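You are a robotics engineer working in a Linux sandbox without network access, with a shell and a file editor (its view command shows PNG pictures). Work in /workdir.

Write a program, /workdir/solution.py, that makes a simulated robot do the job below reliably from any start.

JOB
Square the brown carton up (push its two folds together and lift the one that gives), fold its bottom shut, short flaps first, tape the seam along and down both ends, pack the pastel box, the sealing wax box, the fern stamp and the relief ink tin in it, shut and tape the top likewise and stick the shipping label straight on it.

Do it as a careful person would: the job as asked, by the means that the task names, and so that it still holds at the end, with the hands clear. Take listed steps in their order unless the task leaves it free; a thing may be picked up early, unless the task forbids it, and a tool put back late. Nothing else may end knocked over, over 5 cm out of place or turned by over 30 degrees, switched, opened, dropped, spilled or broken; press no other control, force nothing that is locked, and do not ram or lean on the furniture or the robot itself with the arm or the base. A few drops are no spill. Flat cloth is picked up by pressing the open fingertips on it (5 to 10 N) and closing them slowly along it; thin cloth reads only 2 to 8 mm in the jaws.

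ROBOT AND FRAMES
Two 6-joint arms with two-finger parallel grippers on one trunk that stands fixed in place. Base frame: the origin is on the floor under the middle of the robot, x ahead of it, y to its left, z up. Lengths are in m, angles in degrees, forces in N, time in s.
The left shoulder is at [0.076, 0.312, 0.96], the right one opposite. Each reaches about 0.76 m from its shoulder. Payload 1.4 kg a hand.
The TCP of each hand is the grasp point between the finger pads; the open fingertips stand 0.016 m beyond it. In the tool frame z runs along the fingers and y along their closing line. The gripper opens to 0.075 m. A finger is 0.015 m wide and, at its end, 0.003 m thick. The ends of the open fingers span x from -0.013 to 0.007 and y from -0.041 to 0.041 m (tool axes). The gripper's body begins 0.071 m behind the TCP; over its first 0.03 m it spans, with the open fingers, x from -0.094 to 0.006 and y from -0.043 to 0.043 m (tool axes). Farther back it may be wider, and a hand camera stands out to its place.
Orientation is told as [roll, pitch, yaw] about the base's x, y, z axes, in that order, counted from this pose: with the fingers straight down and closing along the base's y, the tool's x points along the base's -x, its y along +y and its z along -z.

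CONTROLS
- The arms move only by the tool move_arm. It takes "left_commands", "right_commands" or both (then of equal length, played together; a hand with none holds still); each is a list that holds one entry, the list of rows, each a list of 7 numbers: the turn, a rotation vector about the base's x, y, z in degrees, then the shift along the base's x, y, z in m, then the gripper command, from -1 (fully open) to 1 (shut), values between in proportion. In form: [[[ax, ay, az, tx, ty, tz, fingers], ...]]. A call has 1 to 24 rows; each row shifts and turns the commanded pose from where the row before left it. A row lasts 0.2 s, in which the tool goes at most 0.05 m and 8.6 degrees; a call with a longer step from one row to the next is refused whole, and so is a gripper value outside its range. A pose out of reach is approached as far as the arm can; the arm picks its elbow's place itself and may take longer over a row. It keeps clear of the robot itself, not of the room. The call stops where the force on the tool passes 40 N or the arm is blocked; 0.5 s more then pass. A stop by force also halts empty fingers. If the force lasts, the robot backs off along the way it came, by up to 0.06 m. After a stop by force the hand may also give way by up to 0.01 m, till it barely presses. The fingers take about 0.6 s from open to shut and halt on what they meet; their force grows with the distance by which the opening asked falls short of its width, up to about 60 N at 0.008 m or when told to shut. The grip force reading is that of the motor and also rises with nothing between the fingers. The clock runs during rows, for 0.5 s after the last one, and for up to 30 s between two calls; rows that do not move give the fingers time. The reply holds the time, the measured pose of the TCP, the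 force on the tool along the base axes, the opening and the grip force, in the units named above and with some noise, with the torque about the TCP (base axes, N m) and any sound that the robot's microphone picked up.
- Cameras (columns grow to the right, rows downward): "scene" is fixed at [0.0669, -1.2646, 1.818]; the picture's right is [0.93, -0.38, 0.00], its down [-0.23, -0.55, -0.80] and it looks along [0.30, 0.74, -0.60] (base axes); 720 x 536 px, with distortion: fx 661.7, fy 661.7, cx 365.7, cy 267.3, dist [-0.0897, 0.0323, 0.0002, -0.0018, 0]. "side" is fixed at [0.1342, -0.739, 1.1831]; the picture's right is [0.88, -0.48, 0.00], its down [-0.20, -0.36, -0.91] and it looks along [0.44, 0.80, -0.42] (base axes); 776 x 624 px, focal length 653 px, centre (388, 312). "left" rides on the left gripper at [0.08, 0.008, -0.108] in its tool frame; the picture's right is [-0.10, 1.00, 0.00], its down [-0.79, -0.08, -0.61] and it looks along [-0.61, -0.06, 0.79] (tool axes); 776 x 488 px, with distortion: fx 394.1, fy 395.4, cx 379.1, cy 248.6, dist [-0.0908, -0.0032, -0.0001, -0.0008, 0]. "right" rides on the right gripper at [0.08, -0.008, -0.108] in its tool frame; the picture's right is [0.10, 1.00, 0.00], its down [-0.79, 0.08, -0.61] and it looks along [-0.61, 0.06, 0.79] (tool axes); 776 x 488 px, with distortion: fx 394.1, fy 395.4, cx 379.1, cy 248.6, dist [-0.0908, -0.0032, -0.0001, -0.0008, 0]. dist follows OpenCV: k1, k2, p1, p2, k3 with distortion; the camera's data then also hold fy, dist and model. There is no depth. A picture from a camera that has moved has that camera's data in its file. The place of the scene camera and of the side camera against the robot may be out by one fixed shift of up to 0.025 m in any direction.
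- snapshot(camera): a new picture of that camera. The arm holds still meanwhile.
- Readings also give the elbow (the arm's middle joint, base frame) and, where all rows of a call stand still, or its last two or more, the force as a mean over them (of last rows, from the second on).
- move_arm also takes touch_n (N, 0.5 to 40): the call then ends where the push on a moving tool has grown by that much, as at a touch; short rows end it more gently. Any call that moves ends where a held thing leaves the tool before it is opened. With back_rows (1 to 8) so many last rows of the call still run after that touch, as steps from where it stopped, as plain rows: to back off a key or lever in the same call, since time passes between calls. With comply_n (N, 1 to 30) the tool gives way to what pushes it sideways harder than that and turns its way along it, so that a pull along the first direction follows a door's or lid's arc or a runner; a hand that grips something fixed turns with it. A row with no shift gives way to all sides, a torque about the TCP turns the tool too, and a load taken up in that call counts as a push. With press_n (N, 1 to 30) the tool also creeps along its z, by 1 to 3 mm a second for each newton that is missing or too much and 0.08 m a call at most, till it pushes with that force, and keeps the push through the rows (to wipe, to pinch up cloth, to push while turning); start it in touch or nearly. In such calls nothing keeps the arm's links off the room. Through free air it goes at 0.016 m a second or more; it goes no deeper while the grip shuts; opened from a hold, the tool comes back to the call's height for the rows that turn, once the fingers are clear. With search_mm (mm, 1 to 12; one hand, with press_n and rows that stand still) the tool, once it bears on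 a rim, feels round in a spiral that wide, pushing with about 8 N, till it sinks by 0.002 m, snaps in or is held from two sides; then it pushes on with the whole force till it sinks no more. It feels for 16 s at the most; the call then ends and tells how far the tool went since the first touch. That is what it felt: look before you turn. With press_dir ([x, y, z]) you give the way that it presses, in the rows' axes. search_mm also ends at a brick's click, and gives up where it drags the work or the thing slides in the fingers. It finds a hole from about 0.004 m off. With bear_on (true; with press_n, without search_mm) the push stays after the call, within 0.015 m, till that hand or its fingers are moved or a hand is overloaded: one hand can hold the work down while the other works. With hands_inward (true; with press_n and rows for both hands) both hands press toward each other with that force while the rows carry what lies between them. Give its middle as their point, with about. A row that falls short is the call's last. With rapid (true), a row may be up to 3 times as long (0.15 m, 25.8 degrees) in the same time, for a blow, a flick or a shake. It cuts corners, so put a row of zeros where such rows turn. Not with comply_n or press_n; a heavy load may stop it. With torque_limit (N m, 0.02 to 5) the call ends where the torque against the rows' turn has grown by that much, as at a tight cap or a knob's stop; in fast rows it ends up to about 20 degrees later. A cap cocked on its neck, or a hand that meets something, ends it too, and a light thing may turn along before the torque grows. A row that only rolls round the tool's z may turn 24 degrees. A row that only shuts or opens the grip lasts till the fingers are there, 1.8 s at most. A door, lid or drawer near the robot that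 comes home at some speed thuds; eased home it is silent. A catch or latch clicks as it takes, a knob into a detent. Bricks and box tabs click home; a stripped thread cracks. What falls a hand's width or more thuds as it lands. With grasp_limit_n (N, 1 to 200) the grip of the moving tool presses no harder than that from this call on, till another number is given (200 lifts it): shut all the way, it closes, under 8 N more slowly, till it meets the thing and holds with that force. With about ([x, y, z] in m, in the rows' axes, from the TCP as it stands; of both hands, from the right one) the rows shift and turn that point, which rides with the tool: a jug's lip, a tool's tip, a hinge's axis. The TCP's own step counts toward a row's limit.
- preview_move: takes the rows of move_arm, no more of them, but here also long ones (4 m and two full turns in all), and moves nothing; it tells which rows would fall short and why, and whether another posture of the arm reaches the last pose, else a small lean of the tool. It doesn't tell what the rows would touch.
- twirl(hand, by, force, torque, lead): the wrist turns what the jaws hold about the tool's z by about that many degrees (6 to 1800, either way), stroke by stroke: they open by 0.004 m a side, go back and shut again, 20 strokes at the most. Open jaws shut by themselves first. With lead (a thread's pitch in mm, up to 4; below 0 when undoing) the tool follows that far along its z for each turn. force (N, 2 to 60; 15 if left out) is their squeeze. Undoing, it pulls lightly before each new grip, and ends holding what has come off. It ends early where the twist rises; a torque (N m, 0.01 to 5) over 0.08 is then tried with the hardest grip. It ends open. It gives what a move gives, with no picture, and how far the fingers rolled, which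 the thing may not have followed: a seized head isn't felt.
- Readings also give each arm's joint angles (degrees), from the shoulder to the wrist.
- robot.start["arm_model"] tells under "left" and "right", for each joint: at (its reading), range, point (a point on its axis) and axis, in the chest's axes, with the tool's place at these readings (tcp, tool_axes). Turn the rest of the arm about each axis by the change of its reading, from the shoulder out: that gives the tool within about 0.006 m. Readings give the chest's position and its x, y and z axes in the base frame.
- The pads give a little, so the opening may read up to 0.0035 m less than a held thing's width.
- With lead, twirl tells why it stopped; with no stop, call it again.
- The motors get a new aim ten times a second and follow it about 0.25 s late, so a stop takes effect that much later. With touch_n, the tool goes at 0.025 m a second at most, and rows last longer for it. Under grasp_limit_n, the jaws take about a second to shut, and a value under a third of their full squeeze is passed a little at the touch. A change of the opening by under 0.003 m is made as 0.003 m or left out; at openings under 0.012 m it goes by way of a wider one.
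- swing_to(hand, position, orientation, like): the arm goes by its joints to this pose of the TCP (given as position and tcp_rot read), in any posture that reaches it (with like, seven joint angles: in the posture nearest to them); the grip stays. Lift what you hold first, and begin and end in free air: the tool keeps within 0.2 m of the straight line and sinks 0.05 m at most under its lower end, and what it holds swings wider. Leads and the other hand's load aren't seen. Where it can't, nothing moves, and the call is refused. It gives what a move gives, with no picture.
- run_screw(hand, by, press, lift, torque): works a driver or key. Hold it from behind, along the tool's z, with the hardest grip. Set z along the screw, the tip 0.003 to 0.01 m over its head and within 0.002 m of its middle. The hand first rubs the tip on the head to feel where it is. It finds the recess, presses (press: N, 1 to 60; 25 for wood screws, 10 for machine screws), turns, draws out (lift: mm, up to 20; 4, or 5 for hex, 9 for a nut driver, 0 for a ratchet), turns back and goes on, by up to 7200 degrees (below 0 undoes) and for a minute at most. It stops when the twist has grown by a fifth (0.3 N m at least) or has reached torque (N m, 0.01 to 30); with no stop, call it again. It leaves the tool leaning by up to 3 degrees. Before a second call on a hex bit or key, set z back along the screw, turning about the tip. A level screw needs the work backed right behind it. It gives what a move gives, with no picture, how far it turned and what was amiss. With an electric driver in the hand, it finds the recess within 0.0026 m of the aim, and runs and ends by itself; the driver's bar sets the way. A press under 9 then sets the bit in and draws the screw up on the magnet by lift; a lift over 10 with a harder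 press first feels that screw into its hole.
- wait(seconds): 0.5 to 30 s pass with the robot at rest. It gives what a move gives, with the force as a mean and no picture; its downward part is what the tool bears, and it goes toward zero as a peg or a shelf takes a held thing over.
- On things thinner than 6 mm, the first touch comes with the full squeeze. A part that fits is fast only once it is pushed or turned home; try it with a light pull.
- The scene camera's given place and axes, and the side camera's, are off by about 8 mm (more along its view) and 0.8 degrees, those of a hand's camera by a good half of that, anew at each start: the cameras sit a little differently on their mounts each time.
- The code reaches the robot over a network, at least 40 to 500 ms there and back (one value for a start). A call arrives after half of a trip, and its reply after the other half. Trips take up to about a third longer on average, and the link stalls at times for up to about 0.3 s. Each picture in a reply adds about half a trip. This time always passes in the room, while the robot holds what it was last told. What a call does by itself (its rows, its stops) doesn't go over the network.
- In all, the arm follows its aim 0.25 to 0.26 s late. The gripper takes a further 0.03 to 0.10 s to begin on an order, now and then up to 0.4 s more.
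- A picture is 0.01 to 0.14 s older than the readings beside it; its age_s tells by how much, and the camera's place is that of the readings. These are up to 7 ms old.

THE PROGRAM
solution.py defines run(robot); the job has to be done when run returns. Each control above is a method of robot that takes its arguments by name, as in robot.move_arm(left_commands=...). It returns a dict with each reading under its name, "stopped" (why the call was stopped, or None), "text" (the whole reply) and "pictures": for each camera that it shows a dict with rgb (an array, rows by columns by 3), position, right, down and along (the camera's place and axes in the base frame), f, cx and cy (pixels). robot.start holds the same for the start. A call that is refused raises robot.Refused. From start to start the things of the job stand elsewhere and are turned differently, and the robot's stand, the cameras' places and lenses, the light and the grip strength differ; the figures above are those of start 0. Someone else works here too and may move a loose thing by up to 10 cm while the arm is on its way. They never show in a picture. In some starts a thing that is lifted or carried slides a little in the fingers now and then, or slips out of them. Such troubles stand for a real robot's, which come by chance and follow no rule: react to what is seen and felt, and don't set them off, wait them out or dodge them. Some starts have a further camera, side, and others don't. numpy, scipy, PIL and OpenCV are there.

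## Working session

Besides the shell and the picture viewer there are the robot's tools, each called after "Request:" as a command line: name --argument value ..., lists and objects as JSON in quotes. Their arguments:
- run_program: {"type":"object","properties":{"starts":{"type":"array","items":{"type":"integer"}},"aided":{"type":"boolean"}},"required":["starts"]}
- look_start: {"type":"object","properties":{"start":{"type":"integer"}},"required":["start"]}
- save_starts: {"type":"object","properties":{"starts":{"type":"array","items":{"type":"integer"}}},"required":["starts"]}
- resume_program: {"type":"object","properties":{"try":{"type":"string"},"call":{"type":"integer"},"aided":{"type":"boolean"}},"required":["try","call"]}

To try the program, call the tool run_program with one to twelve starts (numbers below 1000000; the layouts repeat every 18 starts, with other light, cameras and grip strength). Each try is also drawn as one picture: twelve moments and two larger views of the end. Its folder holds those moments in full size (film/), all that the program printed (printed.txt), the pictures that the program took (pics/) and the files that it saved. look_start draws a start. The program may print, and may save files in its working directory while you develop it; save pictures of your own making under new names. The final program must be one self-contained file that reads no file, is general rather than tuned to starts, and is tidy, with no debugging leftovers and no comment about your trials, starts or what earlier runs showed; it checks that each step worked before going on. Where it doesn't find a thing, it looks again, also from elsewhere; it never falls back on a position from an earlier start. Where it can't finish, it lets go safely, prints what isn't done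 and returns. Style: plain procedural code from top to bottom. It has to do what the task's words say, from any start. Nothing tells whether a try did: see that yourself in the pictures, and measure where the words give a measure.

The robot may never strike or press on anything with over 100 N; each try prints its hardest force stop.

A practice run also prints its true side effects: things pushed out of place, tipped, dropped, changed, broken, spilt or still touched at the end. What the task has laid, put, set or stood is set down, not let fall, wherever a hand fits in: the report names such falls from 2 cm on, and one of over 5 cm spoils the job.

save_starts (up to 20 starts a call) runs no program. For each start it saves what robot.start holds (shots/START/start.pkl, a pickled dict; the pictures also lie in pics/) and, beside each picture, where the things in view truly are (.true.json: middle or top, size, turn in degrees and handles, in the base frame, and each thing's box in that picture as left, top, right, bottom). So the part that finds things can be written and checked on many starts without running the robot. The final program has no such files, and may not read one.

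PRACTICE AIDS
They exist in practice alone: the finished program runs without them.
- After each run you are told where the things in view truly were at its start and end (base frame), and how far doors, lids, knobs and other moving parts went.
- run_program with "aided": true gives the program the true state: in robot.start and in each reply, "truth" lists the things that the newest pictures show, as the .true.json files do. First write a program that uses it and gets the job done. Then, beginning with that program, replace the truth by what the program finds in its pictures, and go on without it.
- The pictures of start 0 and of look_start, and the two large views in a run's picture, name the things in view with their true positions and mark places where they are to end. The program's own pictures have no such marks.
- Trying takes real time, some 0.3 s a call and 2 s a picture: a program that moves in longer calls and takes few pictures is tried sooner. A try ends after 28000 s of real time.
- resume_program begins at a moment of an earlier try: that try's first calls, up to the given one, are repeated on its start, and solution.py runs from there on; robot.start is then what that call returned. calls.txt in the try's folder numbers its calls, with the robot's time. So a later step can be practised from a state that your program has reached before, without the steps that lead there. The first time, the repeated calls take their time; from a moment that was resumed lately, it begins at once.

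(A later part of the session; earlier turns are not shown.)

```bash
cd /workdir; ls; wc -l p/* x/* dev/*
```

```text
__pycache__
dev
p
pics
runs
shots
solution.py
start0
v
view
x
   441 p/1_motion.py
   338 p/2_vision.py
   255 p/3_finding.py
   137 p/4_goods.py
    81 p/9_dev.py
     7 x/c1.py
    20 x/c2.py
     2 dev/b
    21 dev/cam.py
    10 dev/crop
    19 dev/e1.py
    57 dev/e10.py
    63 dev/e11.py
    32 dev/e12.py
    55 dev/e13.py
    36 dev/e14.py
    15 dev/e15.py
    12 dev/e16.py
    22 dev/e17.py
    23 dev/e18.py
    25 dev/e19.py
    69 dev/e2.py
     2 dev/e20.py
     5 dev/e21.py
     4 dev/e22.py
    14 dev/e23.py
     4 dev/e24.py
    19 dev/e25.py
    23 dev/e26.py
    26 dev/e27.py
     3 dev/e28.py
     2 dev/e29.py
    59 dev/e3.py
     3 dev/e30.py
     3 dev/e31.py
     2 dev/e32.py
     3 dev/e33.py
    11 dev/e34.py
     2 dev/e35.py
    14 dev/e36.py
     8 dev/e37.py
     4 dev/e38.py
     7 dev/e39.py
    63 dev/e4.py
     2 dev/e40.py
     2 dev/e41.py
    10 dev/e42.py
    65 dev/e5.py
    49 dev/e6.py
    42 dev/e7.py
    40 dev/e8.py
    51 dev/e9.py
    19 dev/fric.py
    11 dev/geo.py
    26 dev/hull.py
    11 dev/ikv.py
     4 dev/lg
     3 dev/lg2
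    69 dev/lib0.py
   206 dev/lib1.py
    66 dev/m1.py
   110 dev/m2.py
    46 dev/m3.py
    45 dev/m4.py
    65 dev/m5.py
    92 dev/m6.py
   121 dev/m7.py
    48 dev/m8.py
    22 dev/m9.py
     5 dev/mk
    27 dev/mock.py
     4 dev/pics
     2 dev/r
    30 dev/s1.py
    19 dev/sheet.py
    26 dev/truecam.py
     7 dev/truth.py
  3366 total
```

```bash
cd /workdir; cat p/1_motion.py
```

```text
"""Makes up a carton, packs it, tapes it shut and labels it, with two soft arms.

Lengths are in m, angles in degrees, forces in N.  A pose is (position, rotation matrix) and may carry a
third entry, the force that the hand is to exert.  A spot is (x, y, yaw) on the table.  Most helpers take
stacks of their arguments too, so that many candidates can be rated at once.
"""
import itertools
from functools import partial
from types import SimpleNamespace

import cv2
import numpy as np
from scipy.optimize import least_squares
from scipy.spatial.transform import Rotation

X, Y, Z = np.eye(3)
ZERO = np.zeros(3)
TABLE = 0.72
SIDE = {"left": 1, "right": -1}
OTHER = {"left": "right", "right": "left"}
g = SimpleNamespace()  # the robot, its last reply and all that is known of the scene


class Trouble(Exception):
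    """A step did not work."""


# ---------------------------------------------------------------- geometry

SKEW = np.array([np.cross(np.eye(3), axis).ravel() for axis in np.eye(3)])
DOWN = np.diag([-1.0, 1.0, -1.0])


def sind(a):
    return np.sin(np.radians(a))


def cosd(a):
    return np.cos(np.radians(a))


def wrap(a, period=360):
    return (a + period / 2) % period - period / 2


def vector(x, y, z):
    return np.stack(np.broadcast_arrays(x, y, z), -1).astype(float)


def norm(v):
    return np.linalg.norm(v, axis=-1)


def unit(v):
    return v / norm(v)[..., None]


def azimuth(v):
    return np.degrees(np.arctan2(v[..., 1], v[..., 0]))


def rot(v):
    """Rotation matrix of a rotation vector."""
    v = np.radians(v)
    a, k = norm(v)[..., None, None] / np.pi, (v @ SKEW).reshape(v.shape[:-1] + (3, 3))
    return np.eye(3) + np.sinc(a) * k + 0.5 * np.sinc(a / 2) ** 2 * k @ k


def about(axis, angle):
    return rot(np.multiply.outer(angle, axis))


def rotvec(R):
    return Rotation.from_matrix(R).as_rotvec(degrees=True)


def apply(R, v):
    return (R @ np.asarray(v, float)[..., None])[..., 0]


def axes(z, y):
    z = unit(z)
    y = unit(y - z * (y * z).sum(-1)[..., None])
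    return np.stack([np.cross(y, z), y, z], -1)


def leaning(heading, lean, roll=0):
    """The tool pointing toward a heading, leaning from the vertical; roll 0 has the camera underneath."""
    return about(Z, heading) @ about(-Y, lean) @ DOWN @ about(-Z, roll)


def with_point(P, R, point=(0, 0, 0.016), push=ZERO):
    """The pose that brings a point of the tool, as a rule the fingertips, to P."""
    return P - apply(R, point), R, push


def origin(spot):
    return np.asarray(spot) * [1, 1, 0] + TABLE * Z


def place(spot, pose):
    """A pose given in the frame of a spot, in the base frame."""
    T = about(Z, np.asarray(spot)[..., 2])
    p, R = origin(spot) + apply(T, pose[0]), T @ pose[1]
    shape = np.broadcast_shapes(p.shape[:-1], R.shape[:-2])
    push = apply(T, pose[2] if len(pose) > 2 else ZERO)
    return np.broadcast_to(p, shape + (3,)), np.broadcast_to(R, shape + (3, 3)), push


def raised(pose, height):
    return pose[0] + height * Z, pose[1]


def at(spot, point):
    return origin(spot) + apply(about(Z, np.asarray(spot)[..., 2]), point)


def beside(spot, x, y, turn=0):
    """A spot given in the frame of another."""
    return at(spot, vector(x, y, 0)) * [1, 1, 0] + vector(0, 0, np.asarray(spot)[..., 2] + turn)


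def within(spot, P):
    return (P - origin(spot)) @ about(Z, spot[2])


def block(spot, middle, half):
    """A solid, (middle, axes, half sizes), that stands square in the frame of a spot."""
    return at(spot, middle), about(Z, spot[2]), np.array(half)


def distance(P, solids):
    """Signed distance of points from the nearest solid."""
    best = np.full(P.shape[:-1], 1.0)
    for middle, R, half in solids:
        d = np.abs((P - middle) @ R) - half
        best = np.minimum(best, norm(np.maximum(d, 0)) + np.minimum(d.max(-1), 0))
    return best


# ---------------------------------------------------------------- the arms

LOW = np.array([-148, -88, 44, -88, 2, -118.0])
HIGH = np.array([173, 118, 175, 88, 178, 118.0])
STIFFNESS = np.array([80, 80, 80, 10, 10, 10.0])  # N m per radian
FRICTION = np.array([0.25, 0.85, 0.5, 0.62, 0.52, 0.4])  # how far each joint trails its aim
LIFTS = [(0, 0, 0), (7, 0, 0), (14, 0, 0), (24, 0, 0), (0, 12, 0), (0, 0, 25), (14, 14, 0), (14, 0, 30), (0, 25, 25),
         (38, 0, 0), (25, 25, 15)]  # turns of shoulder, elbow and wrist that raise the hand
EMPTY = (0, ZERO, 0.014 * Z)  # a hand's load: weight, centre of gravity, working point
FINGER_BALLS = np.array([(0, 0.001, 0.011, 0.006), (-0.004, 0.002, -0.004, 0.009), (-0.012, 0.002, -0.025, 0.016),
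                         (-0.035, 0, -0.05, 0.024)])  # x, y from the pad, z, radius
HAND_BALLS = np.array([
    (-0.07, 0, -0.065, 0.03), (-0.02, 0.02, -0.08, 0.03), (-0.02, -0.02, -0.08, 0.03), (-0.068, 0.02, -0.085, 0.03),
    (-0.068, -0.02, -0.085, 0.03), (-0.044, 0, -0.125, 0.035), (-0.044, 0, -0.166, 0.04),
    (0.03, 0, -0.118, 0.015), (0.085, 0.012, -0.113, 0.022), (0.085, -0.012, -0.113, 0.022)])
TRUNK = [(np.array([0.02, 0, 0.86]), np.eye(3), np.array([0.142, 0.42, 0.034])),
         (np.array([-0.02, 0, 1.0]), np.eye(3), np.array([0.06, 0.06, 0.6]))]


def shoulder(hand):
    return np.array([0.06, 0.3 * SIDE[hand], 0.96])


def inverse(hand, p, R):
    """Joint angles of the ideal arm for a pose."""
    s, z = -SIDE[hand], R[..., 2]
    wrist = p - 0.1664 * z - 0.044 * R[..., 0] - shoulder(hand)
    out = unit(wrist * [1, 1, 0])
    swing = np.arcsin(np.clip(out[..., 0] * z[..., 1] - out[..., 1] * z[..., 0], -1, 1))
    pitch = np.arctan2(-z[..., 2], (z * out).sum(-1))
    under = -np.sin(pitch)[..., None] * out - np.cos(pitch)[..., None] * Z
    roll = np.arctan2(-(R[..., 1] * under).sum(-1), (R[..., 0] * under).sum(-1))
    r = norm(wrist[..., :2]) - 0.074 * np.cos(pitch) - 0.02
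    h = wrist[..., 2] + 0.074 * np.sin(pitch)
    upper, fore = 0.264, np.hypot(0.245, 0.06)
    bend = np.arccos(np.clip((r * r + h * h - upper ** 2 - fore ** 2) / (2 * upper * fore), -1, 1))
    q2 = np.arctan2(r, h) - np.arctan2(fore * np.sin(bend), upper + fore * np.cos(bend))
    q3 = bend + np.arctan2(0.06, 0.245)
    q = [s * np.radians(azimuth(out)), q2, q3, pitch - q2 - q3 + np.pi / 2, np.pi / 2 - s * swing, s * roll]
    return np.degrees(np.stack(q, -1))


def forward(hand, q):
    """Pose of the ideal arm's tool, and the place and the axis of each joint."""
    s = -SIDE[hand]
    spins = np.array([s * Z, Y, Y, Y, -s * Z, s * X])
    links = [(0.02, 0, 0), (0, 0, 0.264), (0.245, 0, 0.06), (0.074, 0, 0), ZERO, (0.1664, 0, -0.044)]
    turns = rot(spins * (q - [0, 0, 90, 0, 90, 0])[..., None])
    p, R, places, pins = shoulder(hand) + 0 * q[..., :3], np.eye(3), [], []
    for i in range(6):
        R = R @ turns[..., i, :, :]
        places.append(p)
        pins.append(R @ spins[i])
        p = p + R @ links[i]
    return p, R @ np.c_[-Z, Y, X], np.stack(places, -2), np.stack(pins, -2)


def joint_error(arm, q, weight=0):
    """True less read joint angles: fixed offsets, and the give of three joints under the arm's weight."""
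    slope = q[..., 1] + q[..., 2] - 90
    wrist = (1.3 + 0.24 * weight) * cosd(slope + q[..., 3])
    elbow = wrist + (20 + weight) * (0.245 * cosd(slope) + 0.06 * sind(slope))
    upper = elbow + (32 + weight) * 0.264 * sind(q[..., 1])
    return arm["offset"] + np.stack([upper - 8, elbow - 5, wrist], -1) * arm["give"] @ np.eye(6)[1:4]


def joints_for(hand, p, R, *_):
    """What the joints read when the tool is truly at a pose."""
    arm = g.arm[hand]
    q = inverse(hand, p - arm["shift"], R)
    return q - joint_error(arm, q - arm["offset"], g.load[hand][0])


def pose_of(hand, q):
    """The tool's true pose when the joints read q."""
    p, R, _, _ = forward(hand, q + joint_error(g.arm[hand], q, g.load[hand][0]))
    return p + g.arm[hand]["shift"], R


def slack(q):
    """Degrees left to the nearest joint limit."""
    return np.minimum((q - LOW) * [1, 1, 0.7, 1, 1, 1], HIGH - q).min(-1)


def ease(hand, pose):
    return slack(joints_for(hand, *pose))


def read_pose(hand):
    R = Rotation.from_euler("xyz", g.reply[hand + "_tcp_rot"], degrees=True).as_matrix()
    return np.array(g.reply[hand + "_position"]), R @ DOWN


def joints(hand):
    return inverse(hand, *read_pose(hand))


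def measured(hand):
    return pose_of(hand, joints(hand))


def point_of(hand, point=(0, 0, 0.016)):
    p, R = measured(hand)
    return p + R @ point


def opening(hand):
    return g.reply[hand + "_grip_width"]


def lever(hand, q, point):
    """Joint torques per newton of force at a point of the tool."""
    p, R, places, pins = forward(hand, q)
    return np.cross(pins, p + R @ point - places)


def force(hand):
    """The force that the hand exerts at its working point, reckoned from how far the joints give."""
    q = joints(hand)
    weight, middle, point = g.load[hand]
    give = np.radians(inverse(hand, *g.command[hand]) - q - 0.7 * FRICTION * g.way[hand])
    torque = give * STIFFNESS - weight * lever(hand, q, middle)[:, 2]
    trust = 1 / (FRICTION * STIFFNESS)
    return np.linalg.lstsq(lever(hand, q, point) * trust[:, None], torque * trust, rcond=None)[0]


def balls(hand, pose, width=None):
    """The arm, the fingers, the hand and what it carries as balls: their middles and their radii."""
    p, R, shift = pose[0], pose[1], g.arm[hand]["shift"]
    finger = FINGER_BALLS + [0, (g.jaws[hand] if width is None else width) / 2, 0, 0]
    held = np.vstack([finger, finger * [1, -1, 1, 1], HAND_BALLS, g.carried[hand]])
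    places = forward(hand, inverse(hand, p - shift, R))[2] + shift
    share = np.maximum(0, 1 - np.abs(np.linspace(1, 3, 11)[:, None] - np.arange(6)))
    middles = [share @ places, p[..., None, :] + held[:, :3] @ np.swapaxes(R, -1, -2)]
    return np.concatenate(middles, -2), np.r_[np.full(11, 0.045), held[:, 3]]


def apart(a, b):
    return (norm(a[0][..., :, None, :] - b[0][..., None, :, :]) - a[1][:, None] - b[1]).min((-1, -2))


def clearance(hand, pose, solids, other=None, touched=(), width=None):
    """Least gap between an arm and the solids, the trunk, itself and the balls of the other arm.

    The fingers may meet the touched solids, and the rest may come close to them.
    """
    P, r = balls(hand, pose, width)
    gaps = [(distance(P, solids) - r).min(-1),
            np.delete(distance(P, touched) - r, np.s_[11:19], -1).min(-1) + 0.008,
            (distance(P[..., 5:, :], TRUNK) - r[5:]).min(-1) - 0.015,
            apart((P[..., :5, :], r[:5]), (P[..., 19:, :], r[19:])) - 0.015]
    return np.min(gaps + ([] if other is None else [apart((P, r), other)]), 0)


def rate(moments, solids, touched=(), width=None):
    """How well moments, each with a pose for one hand or both, suit the arms: up to 10, under 0 not at all."""
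    score = 10
    for moment in moments:
        for hand, pose in moment.items():
            other = balls("right", moment["right"], width) if hand == "left" and "right" in moment else None
            gap = clearance(hand, pose, solids, other, touched, width)
            score = np.minimum(score, np.minimum(ease(hand, pose) - 2, 500 * (gap - 0.002)))
    return score


def options(*ranges):
    """All combinations of values, as one array for each range."""
    return np.array(list(itertools.product(*ranges)), float).T


# ---------------------------------------------------------------- moving

def aim(hand, p, R, push):
    """The command under which the soft arm comes to a pose and pushes there with a force."""
    q = joints_for(hand, p, R)
    weight, middle, point = g.load[hand]
    g.way[hand] = np.clip(g.way[hand] + (q - g.q[hand]) / 0.12, -1, 1)
    g.trim[hand] = g.trim[hand] * np.exp(-np.abs(q - g.q[hand]).max() / 15)
    g.q[hand] = q
    torque = weight * lever(hand, q, middle)[:, 2] + lever(hand, q, point) @ push
    q = q + np.degrees(torque / STIFFNESS) + g.trim[hand] + FRICTION * g.way[hand]
    return forward(hand, np.clip(q, LOW + [1, 1, -6, 1, 1, 1], HIGH - 1))[:2]


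def send(commands, **options):
    """Plays lists of commanded poses, one list a hand."""
    rows = {hand: [] for hand in commands}
    for poses in zip(*commands.values()):
        steps = [np.r_[rotvec(R @ g.command[hand][1].T), p - g.command[hand][0]]
                 for hand, (p, R) in zip(commands, poses)]
        parts = 1 + int(max(max(norm(step[:3]) / 8.4, norm(step[3:]) / 0.048) for step in steps))
        for hand, step, pose in zip(commands, steps, poses):
            rows[hand] += [[*map(float, step / parts), float(1 - g.jaws[hand] / 0.0375)]] * parts
            g.command[hand] = pose
    for i in range(0, len(rows[hand]), 24):
        g.reply = g.robot.move_arm(**{hand + "_commands": [rows[hand][i:i + 24]] for hand in rows}, **options)
        if g.reply["stopped"]:
            for hand in rows:
                g.command[hand], g.want[hand] = read_pose(hand), (*measured(hand), ZERO)
            raise Trouble("an arm was stopped: " + str(g.reply["stopped"]))
        astray = [hand for hand in rows if hand + " hand out of reach" in g.reply["text"]]
        if astray:
            for hand in astray:
                rejoin(hand)
            raise Trouble("an arm fell short of its way")


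def go(left=None, right=None, step=0.04, turn=7.0, rows=1, by_joints=False, jaws=None, **options):
    """Moves one hand or both through a pose or a list of poses, with the jaws at the given openings."""
    paths = {hand: path if isinstance(path, list) else [path]
             for hand, path in (("left", left), ("right", right)) if path is not None}
    for hand in jaws or {}:
        paths.setdefault(hand, [g.want[hand]] * max(map(len, paths.values()), default=1))
    if min(ease(hand, pose) for hand in paths for pose in paths[hand]) < -6:
        raise Trouble("a pose is out of reach")
    g.jaws.update(jaws or {})
    commands = {hand: [] for hand in paths}
    for goals in zip(*paths.values()):
        legs = [(hand, g.want[hand], (*goal, ZERO)[:3]) for hand, goal in zip(paths, goals)]
        count = max(max(norm(rotvec(b[1] @ a[1].T)) / turn, norm(b[0] - a[0]) / step) for _, a, b in legs)
        count = max(rows, int(np.ceil(count - 1e-6)))
        for hand, a, b in legs:
            spin, qa, qb = rotvec(b[1] @ a[1].T), joints_for(hand, *a), joints_for(hand, *b)
            for s in np.arange(1, count + 1) / count:
                straight = a[0] + s * (b[0] - a[0]), rot(s * spin) @ a[1]
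                pose = pose_of(hand, qa + s * (qb - qa)) if by_joints else straight
                commands[hand].append(aim(hand, *pose, a[2] + s * (b[2] - a[2])))
            g.want[hand] = b
    send(commands, **options)


def settle(*hands, within=0.002):
    """Trims the aim of hands in free air till they are where they should be."""
    for _ in range(3):
        off = [hand for hand in hands if norm(measured(hand)[0] - g.want[hand][0]) > within]
        if not off:
            return
        for hand in off:
            error = g.q[hand] - joints(hand)
            large = np.abs(error) > 0.1
            g.trim[hand] = g.trim[hand] + large * np.where(error * g.way[hand] > 0, error, error / 2)
            g.way[hand] = np.where(large, np.sign(error), g.way[hand])
        go(**{hand: g.want[hand] for hand in off})


def rejoin(hand):
    """After a row has fallen short, the commanded pose is unknown: this sets it to where the hand is."""
    g.command[hand] = p, R = read_pose(hand)
    g.want[hand] = (*measured(hand), ZERO)
    angles = Rotation.from_matrix(R @ DOWN).as_euler("xyz", degrees=True)
    g.reply = g.robot.swing_to(hand=hand, position=p.tolist(), orientation=angles.tolist(),
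                               like=list(g.reply[hand + "_joint angles"]))


def route(hand, goal, solids, other):
    """The safest way by the joints to a pose: (gap that it lacks, poses on the way)."""
    ends = joints_for(hand, *g.want[hand]), joints_for(hand, *goal)
    times = np.r_[np.linspace(0, 1, 7), np.linspace(1, 2, 24), np.linspace(2, 3, 7)]
    for count in (1, 4, len(LIFTS)):
        lifts = np.array(list(itertools.product(LIFTS[:count], repeat=2)))
        corners = np.repeat([np.repeat(ends, 2, 0)], len(lifts), 0)
        corners[:, 1:3, 1:4] = np.maximum(corners[:, 1:3, 1:4] - lifts, LOW[1:4] + 3)
        p, R = pose_of(hand, np.maximum(0, 1 - np.abs(times[:, None] - np.arange(4))) @ corners)
        gap = clearance(hand, (p, R), solids, other)
        need = np.minimum(gap[0, 0] + 0.15 * norm(p - p[0, 0]), gap[0, -1] + 0.15 * norm(p - p[0, -1])) - 0.004
        lack = np.maximum(np.minimum(need, 0.035) - gap, 0).max(1)
        best = np.argmin(lack + 1e-5 * lifts.sum((1, 2)))
        if lack[best] < 0.001:
            break
    return lack[best], [pose_of(hand, q) for q in corners[best, 1:3]] + [goal]


def travel(jaws=None, **goals):
    """Takes hands to poses through free air, over all that stands on the table, one after the other."""
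    solids = everything()
    plans = []
    for order in itertools.permutations(goals):
        poses, ways = dict(g.want), []
        for hand in order:
            ways.append((hand, *route(hand, goals[hand], solids, balls(OTHER[hand], poses[OTHER[hand]]))))
            poses[hand] = goals[hand]
        plans.append(ways)
    for hand, _, path in min(plans, key=lambda ways: max(way[1] for way in ways)):
        if norm(path[0][0] - g.want[hand][0]) > 0.002:
            go(**{hand: path[:1]}, by_joints=True)
        go(**{hand: path[1:]}, by_joints=True, jaws={hand: (jaws or g.jaws).get(hand, g.jaws[hand])})


def begin(robot):
    g.robot, g.reply = robot, robot.start
    g.arm = {hand: {"offset": np.zeros(6), "give": np.array([0.1, 0.15, 0.15]), "shift": ZERO,
                    "mount": np.zeros(6)} for hand in SIDE}
    g.load, g.carried = dict.fromkeys(SIDE, EMPTY), dict.fromkeys(SIDE, np.zeros((0, 4)))
    g.command = {hand: read_pose(hand) for hand in SIDE}
    g.want = {hand: (*measured(hand), ZERO) for hand in SIDE}
    g.q, g.jaws = {hand: joints(hand) for hand in SIDE}, dict.fromkeys(SIDE, 0.075)
    g.way, g.trim = dict.fromkeys(SIDE, np.zeros(6)), dict.fromkeys(SIDE, np.zeros(6))
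    g.scene_error, g.cast = np.zeros(6), {}
    g.table = g.board = g.carton = g.gun = g.feeder = None
    g.goods = {}
```

```bash
cd /workdir; cat p/2_vision.py
```

```text
# ---------------------------------------------------------------- the things

LONG, SHORT, CARD = 0.105, 0.07, 0.0035  # half the carton's length and width between creases; its card
LONG_CREASE, SHORT_CREASE, FLAP = 0.0507, 0.0467, 0.0712  # creases from the carton's middle; flap length
TUBE, BODY = LONG_CREASE + FLAP, 0.0535  # half the carton's height with flaps out, and with flaps shut
BLUE, BROWN = np.array([4.39, 4.6, 4.81]), np.array([5.06, 4.86, 4.54])  # table and card, as log RGB
UNSEEN = BLUE - 0.55
GOODS = {"relief ink tin": (0.05, 0.05, 0.035), "pastel box": (0.085, 0.048, 0.022),
         "sealing wax box": (0.075, 0.036, 0.02), "fern stamp": (0.056, 0.044, 0.024)}
LABEL = (0.09, 0.06, 0.075)  # its length, its width, and its height on the feeder
HUB, ROLLER = np.array([0.19, 0.025, 0]), np.array([0.295, -0.032, 0])  # from the end of the gun's handle
GUN_HEIGHT = 0.029  # of its middle, where it lies


def carton_level(carton):
    """Height of the carton's middle."""
    return CARD + SHORT * sind(carton["square"]) if carton["lying"] else BODY if carton["foot"] else TUBE


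def carton_solids(**changes):
    """Walls and flaps of the carton.  Its spot is under its middle, with y along the long walls.

    It stands on its foot end or lies with that end toward the spot's x.  "square" is the angle between its
    walls and "foot" that of the flaps at the foot end; "flaps" has those of the other end: the near and the
    far long flap, the right and the left short one.
    """
    if g.carton is None:
        return []
    carton = {**g.carton, **changes}
    slant = np.array([cosd(carton["square"]), 0, sind(carton["square"])])
    across, solids = np.cross(slant, Y), []
    walls = (-SHORT * slant, X, -Z), (SHORT * slant, -X, Z), (LONG * X, slant, -across), (-LONG * X, -slant, across)
    sizes = [(LONG, LONG_CREASE)] * 2 + [(SHORT, SHORT_CREASE)] * 2
    for (centre, along, out), (length, crease), flap_angle in zip(walls, sizes, carton["flaps"]):
        centre = centre + CARD / 2 * out
        solids.append((centre, np.c_[along, Y, out], (length, crease, CARD / 2)))
        for way, angle in ((-Y, flap_angle), (Y, carton["foot"])):
            flap = way * cosd(angle) - out * sind(angle)
            solids.append((centre + crease * way + FLAP / 2 * flap, np.c_[along, flap, np.cross(along, flap)],
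                           (length - CARD, FLAP / 2, CARD / 2)))
    middle = at(carton["spot"], carton_level(carton) * Z)
    R = about(Z, carton["spot"][2]) @ (np.c_[-Y, X, Z] if carton["lying"] else np.c_[-Y, -Z, X])
    return [(middle + R @ centre, R @ frame, np.array(half)) for centre, frame, half in solids]


def carton_points(**changes):
    """Points all over the carton."""
    steps = options((-1, -0.33, 0.33, 1), (-1, 1), [0]).T
    return np.vstack([middle + steps * half @ R.T for middle, R, half in carton_solids(**changes)])


TABLE_TOP = [block(ZERO, (0.5, 0, -0.5), (1, 1.5, 0.5))]


def surroundings(but=()):
    """All that stands on the table besides the carton, as solids."""
    solids = [block(ZERO, (0.5, 0, 0.04), (1, 1.5, 0.04))]
    if g.feeder is not None:
        solids = [] if "feeder" in but else [block(g.feeder, (0.03, 0, 0.038), (0.075, 0.06, 0.038))]
    if g.board is not None:
        tilt = about(Z, g.board[2]) @ about(Y, 30)
        solids.append((origin(g.board) + tilt @ [0.05, 0, 0.15], tilt, np.array([0.05, 1, 0.165])))
    if g.gun is not None and "gun" not in but:
        solids += [block(g.gun, (0.065, 0, 0.023), (0.065, 0.012, 0.023)),
                   block(g.gun, (0.19, 0.025, 0.03), (0.052, 0.052, 0.03)),
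                   block(g.gun, (0.27, -0.005, 0.03), (0.038, 0.04, 0.03))]
    for name, spot in g.goods.items():
        if name not in but:
            solids.append(block(spot, GOODS[name] * Z / 2, np.array(GOODS[name]) / 2))
    return solids


def everything():
    return TABLE_TOP + surroundings() + carton_solids()


# ---------------------------------------------------------------- seeing

def camera_pose(picture, arm=None, error=None):
    """Where a picture was truly taken from: the camera's place, and its right, down and along as columns."""
    hand, (place_told, axes_told) = picture["hand"], picture["told"]
    if hand is None:
        error = g.scene_error if error is None else error
        return place_told + error[:3], rot(error[3:]) @ axes_told
    arm, q = arm or g.arm[hand], picture["q"]
    p, R, _, _ = forward(hand, q + joint_error(arm, q, picture["weight"]) - 0.1 * picture["way"])
    return p + arm["shift"] + R @ (place_told + arm["mount"][:3]), R @ rot(arm["mount"][3:]) @ axes_told


def pixel(picture, P, pose=None):
    eye, R = pose or picture["pose"]
    d = (P - eye) @ R
    return picture["centre"] + picture["f"] * d[..., :2] / np.maximum(d[..., 2:], 0.01)


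def sample(image, uv):
    grid = uv.reshape(-1, uv.shape[-2], 2).astype(np.float32)
    rows = [cv2.remap(image, grid[i:i + 30000], None, cv2.INTER_LINEAR) for i in range(0, len(grid), 30000)]
    return np.concatenate(rows).reshape(uv.shape[:-1] + image.shape[2:])


def finger_solid(width, side):
    """Corners of a finger's hull in the tool frame."""
    return np.array([(x, side * (width / 2 + y), z) for x, y, z in (
        (0.009, -0.002, 0.018), (-0.013, -0.002, 0.018), (0.009, 0.006, 0.018), (-0.013, 0.006, 0.018),
        (0.009, -0.002, -0.06), (0.009, 0.03, -0.055), (-0.094, -0.002, -0.06), (-0.094, 0.024, -0.06))])


def develop(raw, camera):
    """A picture without distortion, in logarithms, with a mask of what the robot itself leaves open.

    A camera's colour cast is taken from the blue table in its first picture.
    """
    hand = camera if camera in SIDE else None
    f = raw["f"] * (0.92 if hand else 1)
    lens = np.array([[raw["f"], 0, raw["cx"]], [0, raw.get("fy", raw["f"]), raw["cy"]], [0, 0, 1.0]])
    ideal = np.array([[f, 0, raw["cx"]], [0, f, raw["cy"]], [0, 0, 1.0]])
    rgb = cv2.undistort(np.maximum(raw["rgb"], 1), lens, np.array(raw.get("dist", [0] * 5), float), None, ideal)
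    told = np.array(raw["position"], float), np.c_[raw["right"], raw["down"], raw["along"]]
    picture = {"camera": camera, "hand": hand, "f": f, "centre": ideal[:2, 2], "told": told,
               "log": cv2.GaussianBlur(np.log(rgb.astype(np.float32) + 10), (0, 0), 0.7)}
    hidden = cv2.dilate((rgb.max(2) == 0).astype(np.uint8), np.ones((9, 9)))
    if hand:
        p, R = read_pose(hand)
        picture.update(told=((told[0] - p) @ R, R.T @ told[1]), q=joints(hand), way=g.way[hand],
                       weight=g.load[hand][0], width=opening(hand))
        rail = options((-0.094, 0.009), (-0.06, 0.06), (-0.066, -0.09)).T
        for corners in (finger_solid(opening(hand), 1), finger_solid(opening(hand), -1), rail):
            uv = pixel(picture, corners, picture["told"])
            cv2.fillConvexPoly(hidden, cv2.convexHull(uv.astype(np.int32)), 1)
    picture["pose"] = camera_pose(picture)
    for other in set(SIDE) - {hand}:
        P, radii = balls(other, measured(other))
        depths = (P - picture["pose"][0]) @ picture["pose"][1][:, 2]
        for uv, depth, radius in zip(pixel(picture, P), depths, radii):
            if depth > 0.1:
                cv2.circle(hidden, (int(uv[0]), int(uv[1])), int(f * (radius + 0.008) / depth), 1, -1)
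    rows, columns = np.indices(hidden.shape)[:, ::8, ::8]
    rays = np.c_[(np.c_[columns.ravel(), rows.ravel()] - picture["centre"]) / f, np.ones(rows.size)]
    trunk = crosses(picture["pose"][0], picture["pose"][0] + rays @ picture["pose"][1].T, TRUNK).reshape(rows.shape)
    hidden |= cv2.resize(trunk.astype(np.uint8), hidden.shape[::-1])
    picture["open"] = 1 - hidden.astype(np.float32)
    if camera not in g.cast:
        colour, visible = seen(picture, grid(np.array([0.48, -0.1, 0]), (0.25, 0.45), 0.005))
        colour = colour[visible & (colour[..., 2] > 4.2)]
        blueness = colour[:, 2] - colour[:, 0]
        g.cast[camera] = np.median(colour[blueness > np.percentile(blueness, 70)], 0) - BLUE
    picture["log"] -= g.cast[camera].astype(np.float32)
    return picture


def shoot(camera):
    g.reply = {**g.reply, **g.robot.snapshot(camera=camera)}
    return develop(g.reply["pictures"][camera], camera)


def grid(spot, half, cell, height=0):
    """Points of a level raster around a spot; rows run along its x, columns along its y."""
    x, y = (np.arange(-round(h / cell), round(h / cell) + 1) * cell for h in half)
    return at(spot, np.stack(np.broadcast_arrays(x[:, None], y, height), -1))


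def seen(picture, P):
    """Colour at points, and whether they are in sight."""
    uv = pixel(picture, P)
    return sample(picture["log"], uv), sample(picture["open"], uv) > 0.9


def mosaic(pictures, P):
    """Median colour at points over the pictures that show them."""
    colours, visible = map(np.array, zip(*(seen(picture, P) for picture in pictures)))
    colours, count = np.sort(np.where(visible[..., None], colours, 9), 0), visible.sum(0)[None, ..., None]
    middle = np.take_along_axis(colours, np.maximum(count - 1, 0) // 2, 0) + np.take_along_axis(colours, count // 2, 0)
    return np.where(count > 0, middle / 2, UNSEEN)[0].astype(np.float32)


def tint(colour):
    return np.stack([colour[..., 0] - colour[..., 1], colour[..., 1] - colour[..., 2]], -1)


def like(colour, model, spread=(0.13, 0.22), darker=0.7):
    """How much colours look like a model colour that may lie in shade, from 0 to 1."""
    shade = np.minimum(colour.mean(-1) - model.mean() + darker, 0) / 0.4
    return np.exp(-(((tint(colour) - tint(model)) / spread) ** 2).sum(-1) - shade ** 2).astype(np.float32)


def is_blue(colour):
    return (colour[..., 2] - colour[..., 0] > 0.22) & (colour[..., 1] > colour[..., 0] + 0.05) & (colour[..., 2] > 4.3)


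def redness(colour):
    return np.clip((colour[..., 0] - colour[..., 1] - 0.45) / 0.25, 0, 1) * (colour[..., 1] - colour[..., 2] < 0.35)


def crosses(eye, P, solids):
    """Whether the lines of sight through points meet a solid."""
    met = np.zeros(len(P), bool)
    for middle, R, half in solids:
        start, ray = (eye - middle) @ R, (P - eye) @ R + 1e-12
        a, b = (-half - start) / ray, (half - start) / ray
        met |= np.maximum(np.minimum(a, b).max(1), 0) < np.maximum(a, b).min(1)
    return met


def outline(solids, eye, step=0.008):
    """Points on the solids' outline as seen from an eye: places, outward normals, numbers of their solids."""
    found = []
    for number, (middle, R, half) in enumerate(solids):
        view = (eye - middle) @ R
        for k, a, b in itertools.product(range(3), (1, -1), (1, -1)):
            i, j = (k + 1) % 3, (k + 2) % 3
            if (a * view[i] > half[i]) != (b * view[j] > half[j]) and half[k] > step / 2:
                edge = a * half[i] * R[:, i] + b * half[j] * R[:, j]
                normal = unit(np.cross(R[:, k], middle + edge - eye))
                for t in np.linspace(-half[k], half[k], int(2 * half[k] / step) + 2)[1:-1]:
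                    found.append(np.r_[middle + edge + t * R[:, k], normal * np.sign(normal @ edge), number])
    P, N, numbers = np.split(np.array(found), (3, 6), 1)
    outer = ~np.any([crosses(eye, P + d * N, solids) for d in (0.0005, 0.005, 0.009)], 0)
    return P[outer], N[outer], numbers[outer, 0].astype(int)


def flatten(picture, P, N):
    """Outline points and their normals in the picture."""
    uv = pixel(picture, P)
    n = unit((pixel(picture, P + 0.001 * np.cross(N, P - picture["pose"][0])) - uv)[:, ::-1] * [1, -1] + 1e-9)
    return uv, n * np.sign(((pixel(picture, P + 0.001 * N) - uv) * n).sum(1))[:, None]


def edges(picture, inside, P, N, reach):
    """Seeks each outline point's edge along its normal: (found, in sight, pixels, normals).

    inside tells for each pixel how much it looks like the thing.
    """
    uv, n = flatten(picture, P, N)
    t = np.arange(-reach - 5, reach + 5.1, 0.5)
    line, aside = uv[:, None] + t[:, None] * n[:, None], n[:, None, ::-1] * [1, -1]
    colour = np.mean([sample(picture["log"], line + s * aside) for s in (-1.5, 0, 1.5)], 0)
    own, free = sample(inside, line), sample(picture["open"], line)
    change = colour[:, 12:-8] - colour[:, 8:-12]
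    contrast = norm(tint(change)) + 0.25 * np.abs(change.mean(2))
    score = contrast * np.maximum(own[:, 2:-18], own[:, 5:-15]) * (1 - 0.8 * own[:, 18:-2])
    score *= np.minimum(free[:, :-20], free[:, 20:]) * np.exp(-(t[10:-10] / (1.5 * reach)) ** 2)
    peak = score.argmax(1)
    near = contrast * (np.abs(np.arange(score.shape[1]) - peak[:, None]) <= 4)
    weight = np.maximum(near - near.max(1, keepdims=True) / 2, 0) + 1e-9
    found = (score.max(1) > 0.03) & (peak > 0) & (peak < score.shape[1] - 1)
    in_sight = free[:, len(t) // 2 - 10:len(t) // 2 + 11].min(1) > 0.9
    return found, in_sight, uv + (weight @ t[10:-10] / weight.sum(1))[:, None] * n, n


def agreement(picture, inside, P, N, width=0.006):
    """How well outlines part what looks like a thing from what does not."""
    soft = cv2.GaussianBlur(inside, (0, 0), 2)
    inner, outer = pixel(picture, P - width * N), pixel(picture, P + width * N)
    free = sample(picture["open"], inner) * sample(picture["open"], outer)
    return ((sample(soft, inner) - sample(soft, outer)) * free).sum(-1)


def fit(pictures, insides, solids, model, count, reaches):
    """Fits the outline of the solids that model(x) gives to the pictures, beginning with the given solids.

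    x has count numbers, each in units of its usual spread.  Returns x and, for each picture, how many
    points of the outline were in sight and how many of them lie on an edge.
    """
    x = np.zeros(count)
    for reach in reaches:
        matches = []
        for picture, inside in zip(pictures, insides):
            P, N, numbers = outline(solids, picture["pose"][0])
            found, in_sight, uv, n = edges(picture, inside, P, N, reach)
            middles, frames, _ = map(np.array, zip(*solids))
            local = apply(np.swapaxes(frames[numbers], 1, 2), P - middles[numbers])
            matches.append((numbers[found], local[found], uv[found], n[found], (found | in_sight).sum()))

        def misses(x):
            middles, frames, _ = map(np.array, zip(*model(x)))
            return [((pixel(picture, middles[k] + apply(frames[k], local)) - uv) * n).sum(1)
                    for picture, (k, local, uv, n, _) in zip(pictures, matches)]

        def cost(x):
            miss = np.concatenate(misses(x)) * 4 / reach
            return np.r_[0.4 * np.sign(miss) * np.sqrt(np.log1p(miss ** 2)), x]

        x = least_squares(cost, x, max_nfev=12, ftol=1e-3).x
        on_edge, solids = [(np.abs(miss) < 2).sum() for miss in misses(x)], model(x)
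    return x, np.array([match[-1] for match in matches]), np.array(on_edge)


def viewpoints(hand, points, near, far):
    """Safe poses from which a hand's camera looks at points: poses, joints and the share of points in sight."""
    heading, lean, roll, away = np.random.default_rng(0).uniform((-150, 0, -115, near), (150, 58, 115, far),
                                                                 (3000, 4)).T
    sight = leaning(heading, lean, roll)
    eye, R = points.mean(0) - away[:, None] * sight[..., 2], sight @ about(Y, 23.5)
    p = eye - R @ [0.08, 0, -0.108]
    q = joints_for(hand, p, R)
    good = np.flatnonzero(slack(q) > 9)
    other = balls(OTHER[hand], g.want[OTHER[hand]])
    good = good[clearance(hand, (p[good], R[good]), everything(), other) > 0.04]
    up, aside, depth = np.moveaxis((points - eye[good, None]) @ R[good] @ about(Y, -37.5), -1, 0)
    up, aside = up / depth, np.abs(aside / depth)
    shown = (up < 0.6) & ((up > 0.1) & (aside < 0.9) | (up > -0.35) & (aside < 0.19))
    return p[good], R[good], q[good], shown.mean(1)


def look(hand, points, count=1, near=0.3, far=0.52):
    """Pictures of points: one from the best posture near by, the others from postures as unlike as can be."""
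    p, R, q, share = viewpoints(hand, points, near, far)
    if len(q) < 4 * count:
        return []
    good = np.flatnonzero(share >= min(0.6, np.sort(share)[-4 * count]))
    steep = -(R @ [-0.4, 0, 0.92])[:, 2]
    chosen = [np.argmax(share + 0.6 * steep - 0.002 * norm(q - g.q[hand]))]
    while len(chosen) < count:
        unlike = norm((q[good, None] - q[chosen]) * [1, 1, 1, 1, 1.2, 0.5]).min(1)
        chosen.append(good[(unlike * share[good]).argmax()])
    pictures = []
    while chosen:
        i = chosen.pop(np.abs(q[chosen] - g.q[hand]).max(1).argmin())
        travel(**{hand: (p[i], R[i])})
        pictures.append(shoot(hand))
    return pictures


def park(*hands):
    """Draws hands back toward their shoulders, out of the scene camera's way."""
    eye = np.array(g.robot.start["pictures"]["scene"]["position"])
    sight = eye + np.linspace(0.3, 1, 30)[:, None] * ([0.44, -0.08, 0.8] - eye)
    goals = {}
    for hand in hands:
        heading = SIDE[hand] * np.arange(0, 71, 10.0)
        p, R = shoulder(hand) + apply(about(Z, heading), [0.23, 0, 0.03]), leaning(heading, 10)
        gap = norm(balls(hand, (p, R))[0][:, :, None] - sight).min((1, 2))
        gap = np.minimum(np.minimum(gap, 0.3), 8 * clearance(hand, (p, R), everything()))
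        best = np.argmax(gap - 0.0005 * np.abs(heading))
        goals[hand] = p[best], R[best]
    travel(**goals, jaws=dict.fromkeys(hands, 0.075))
```

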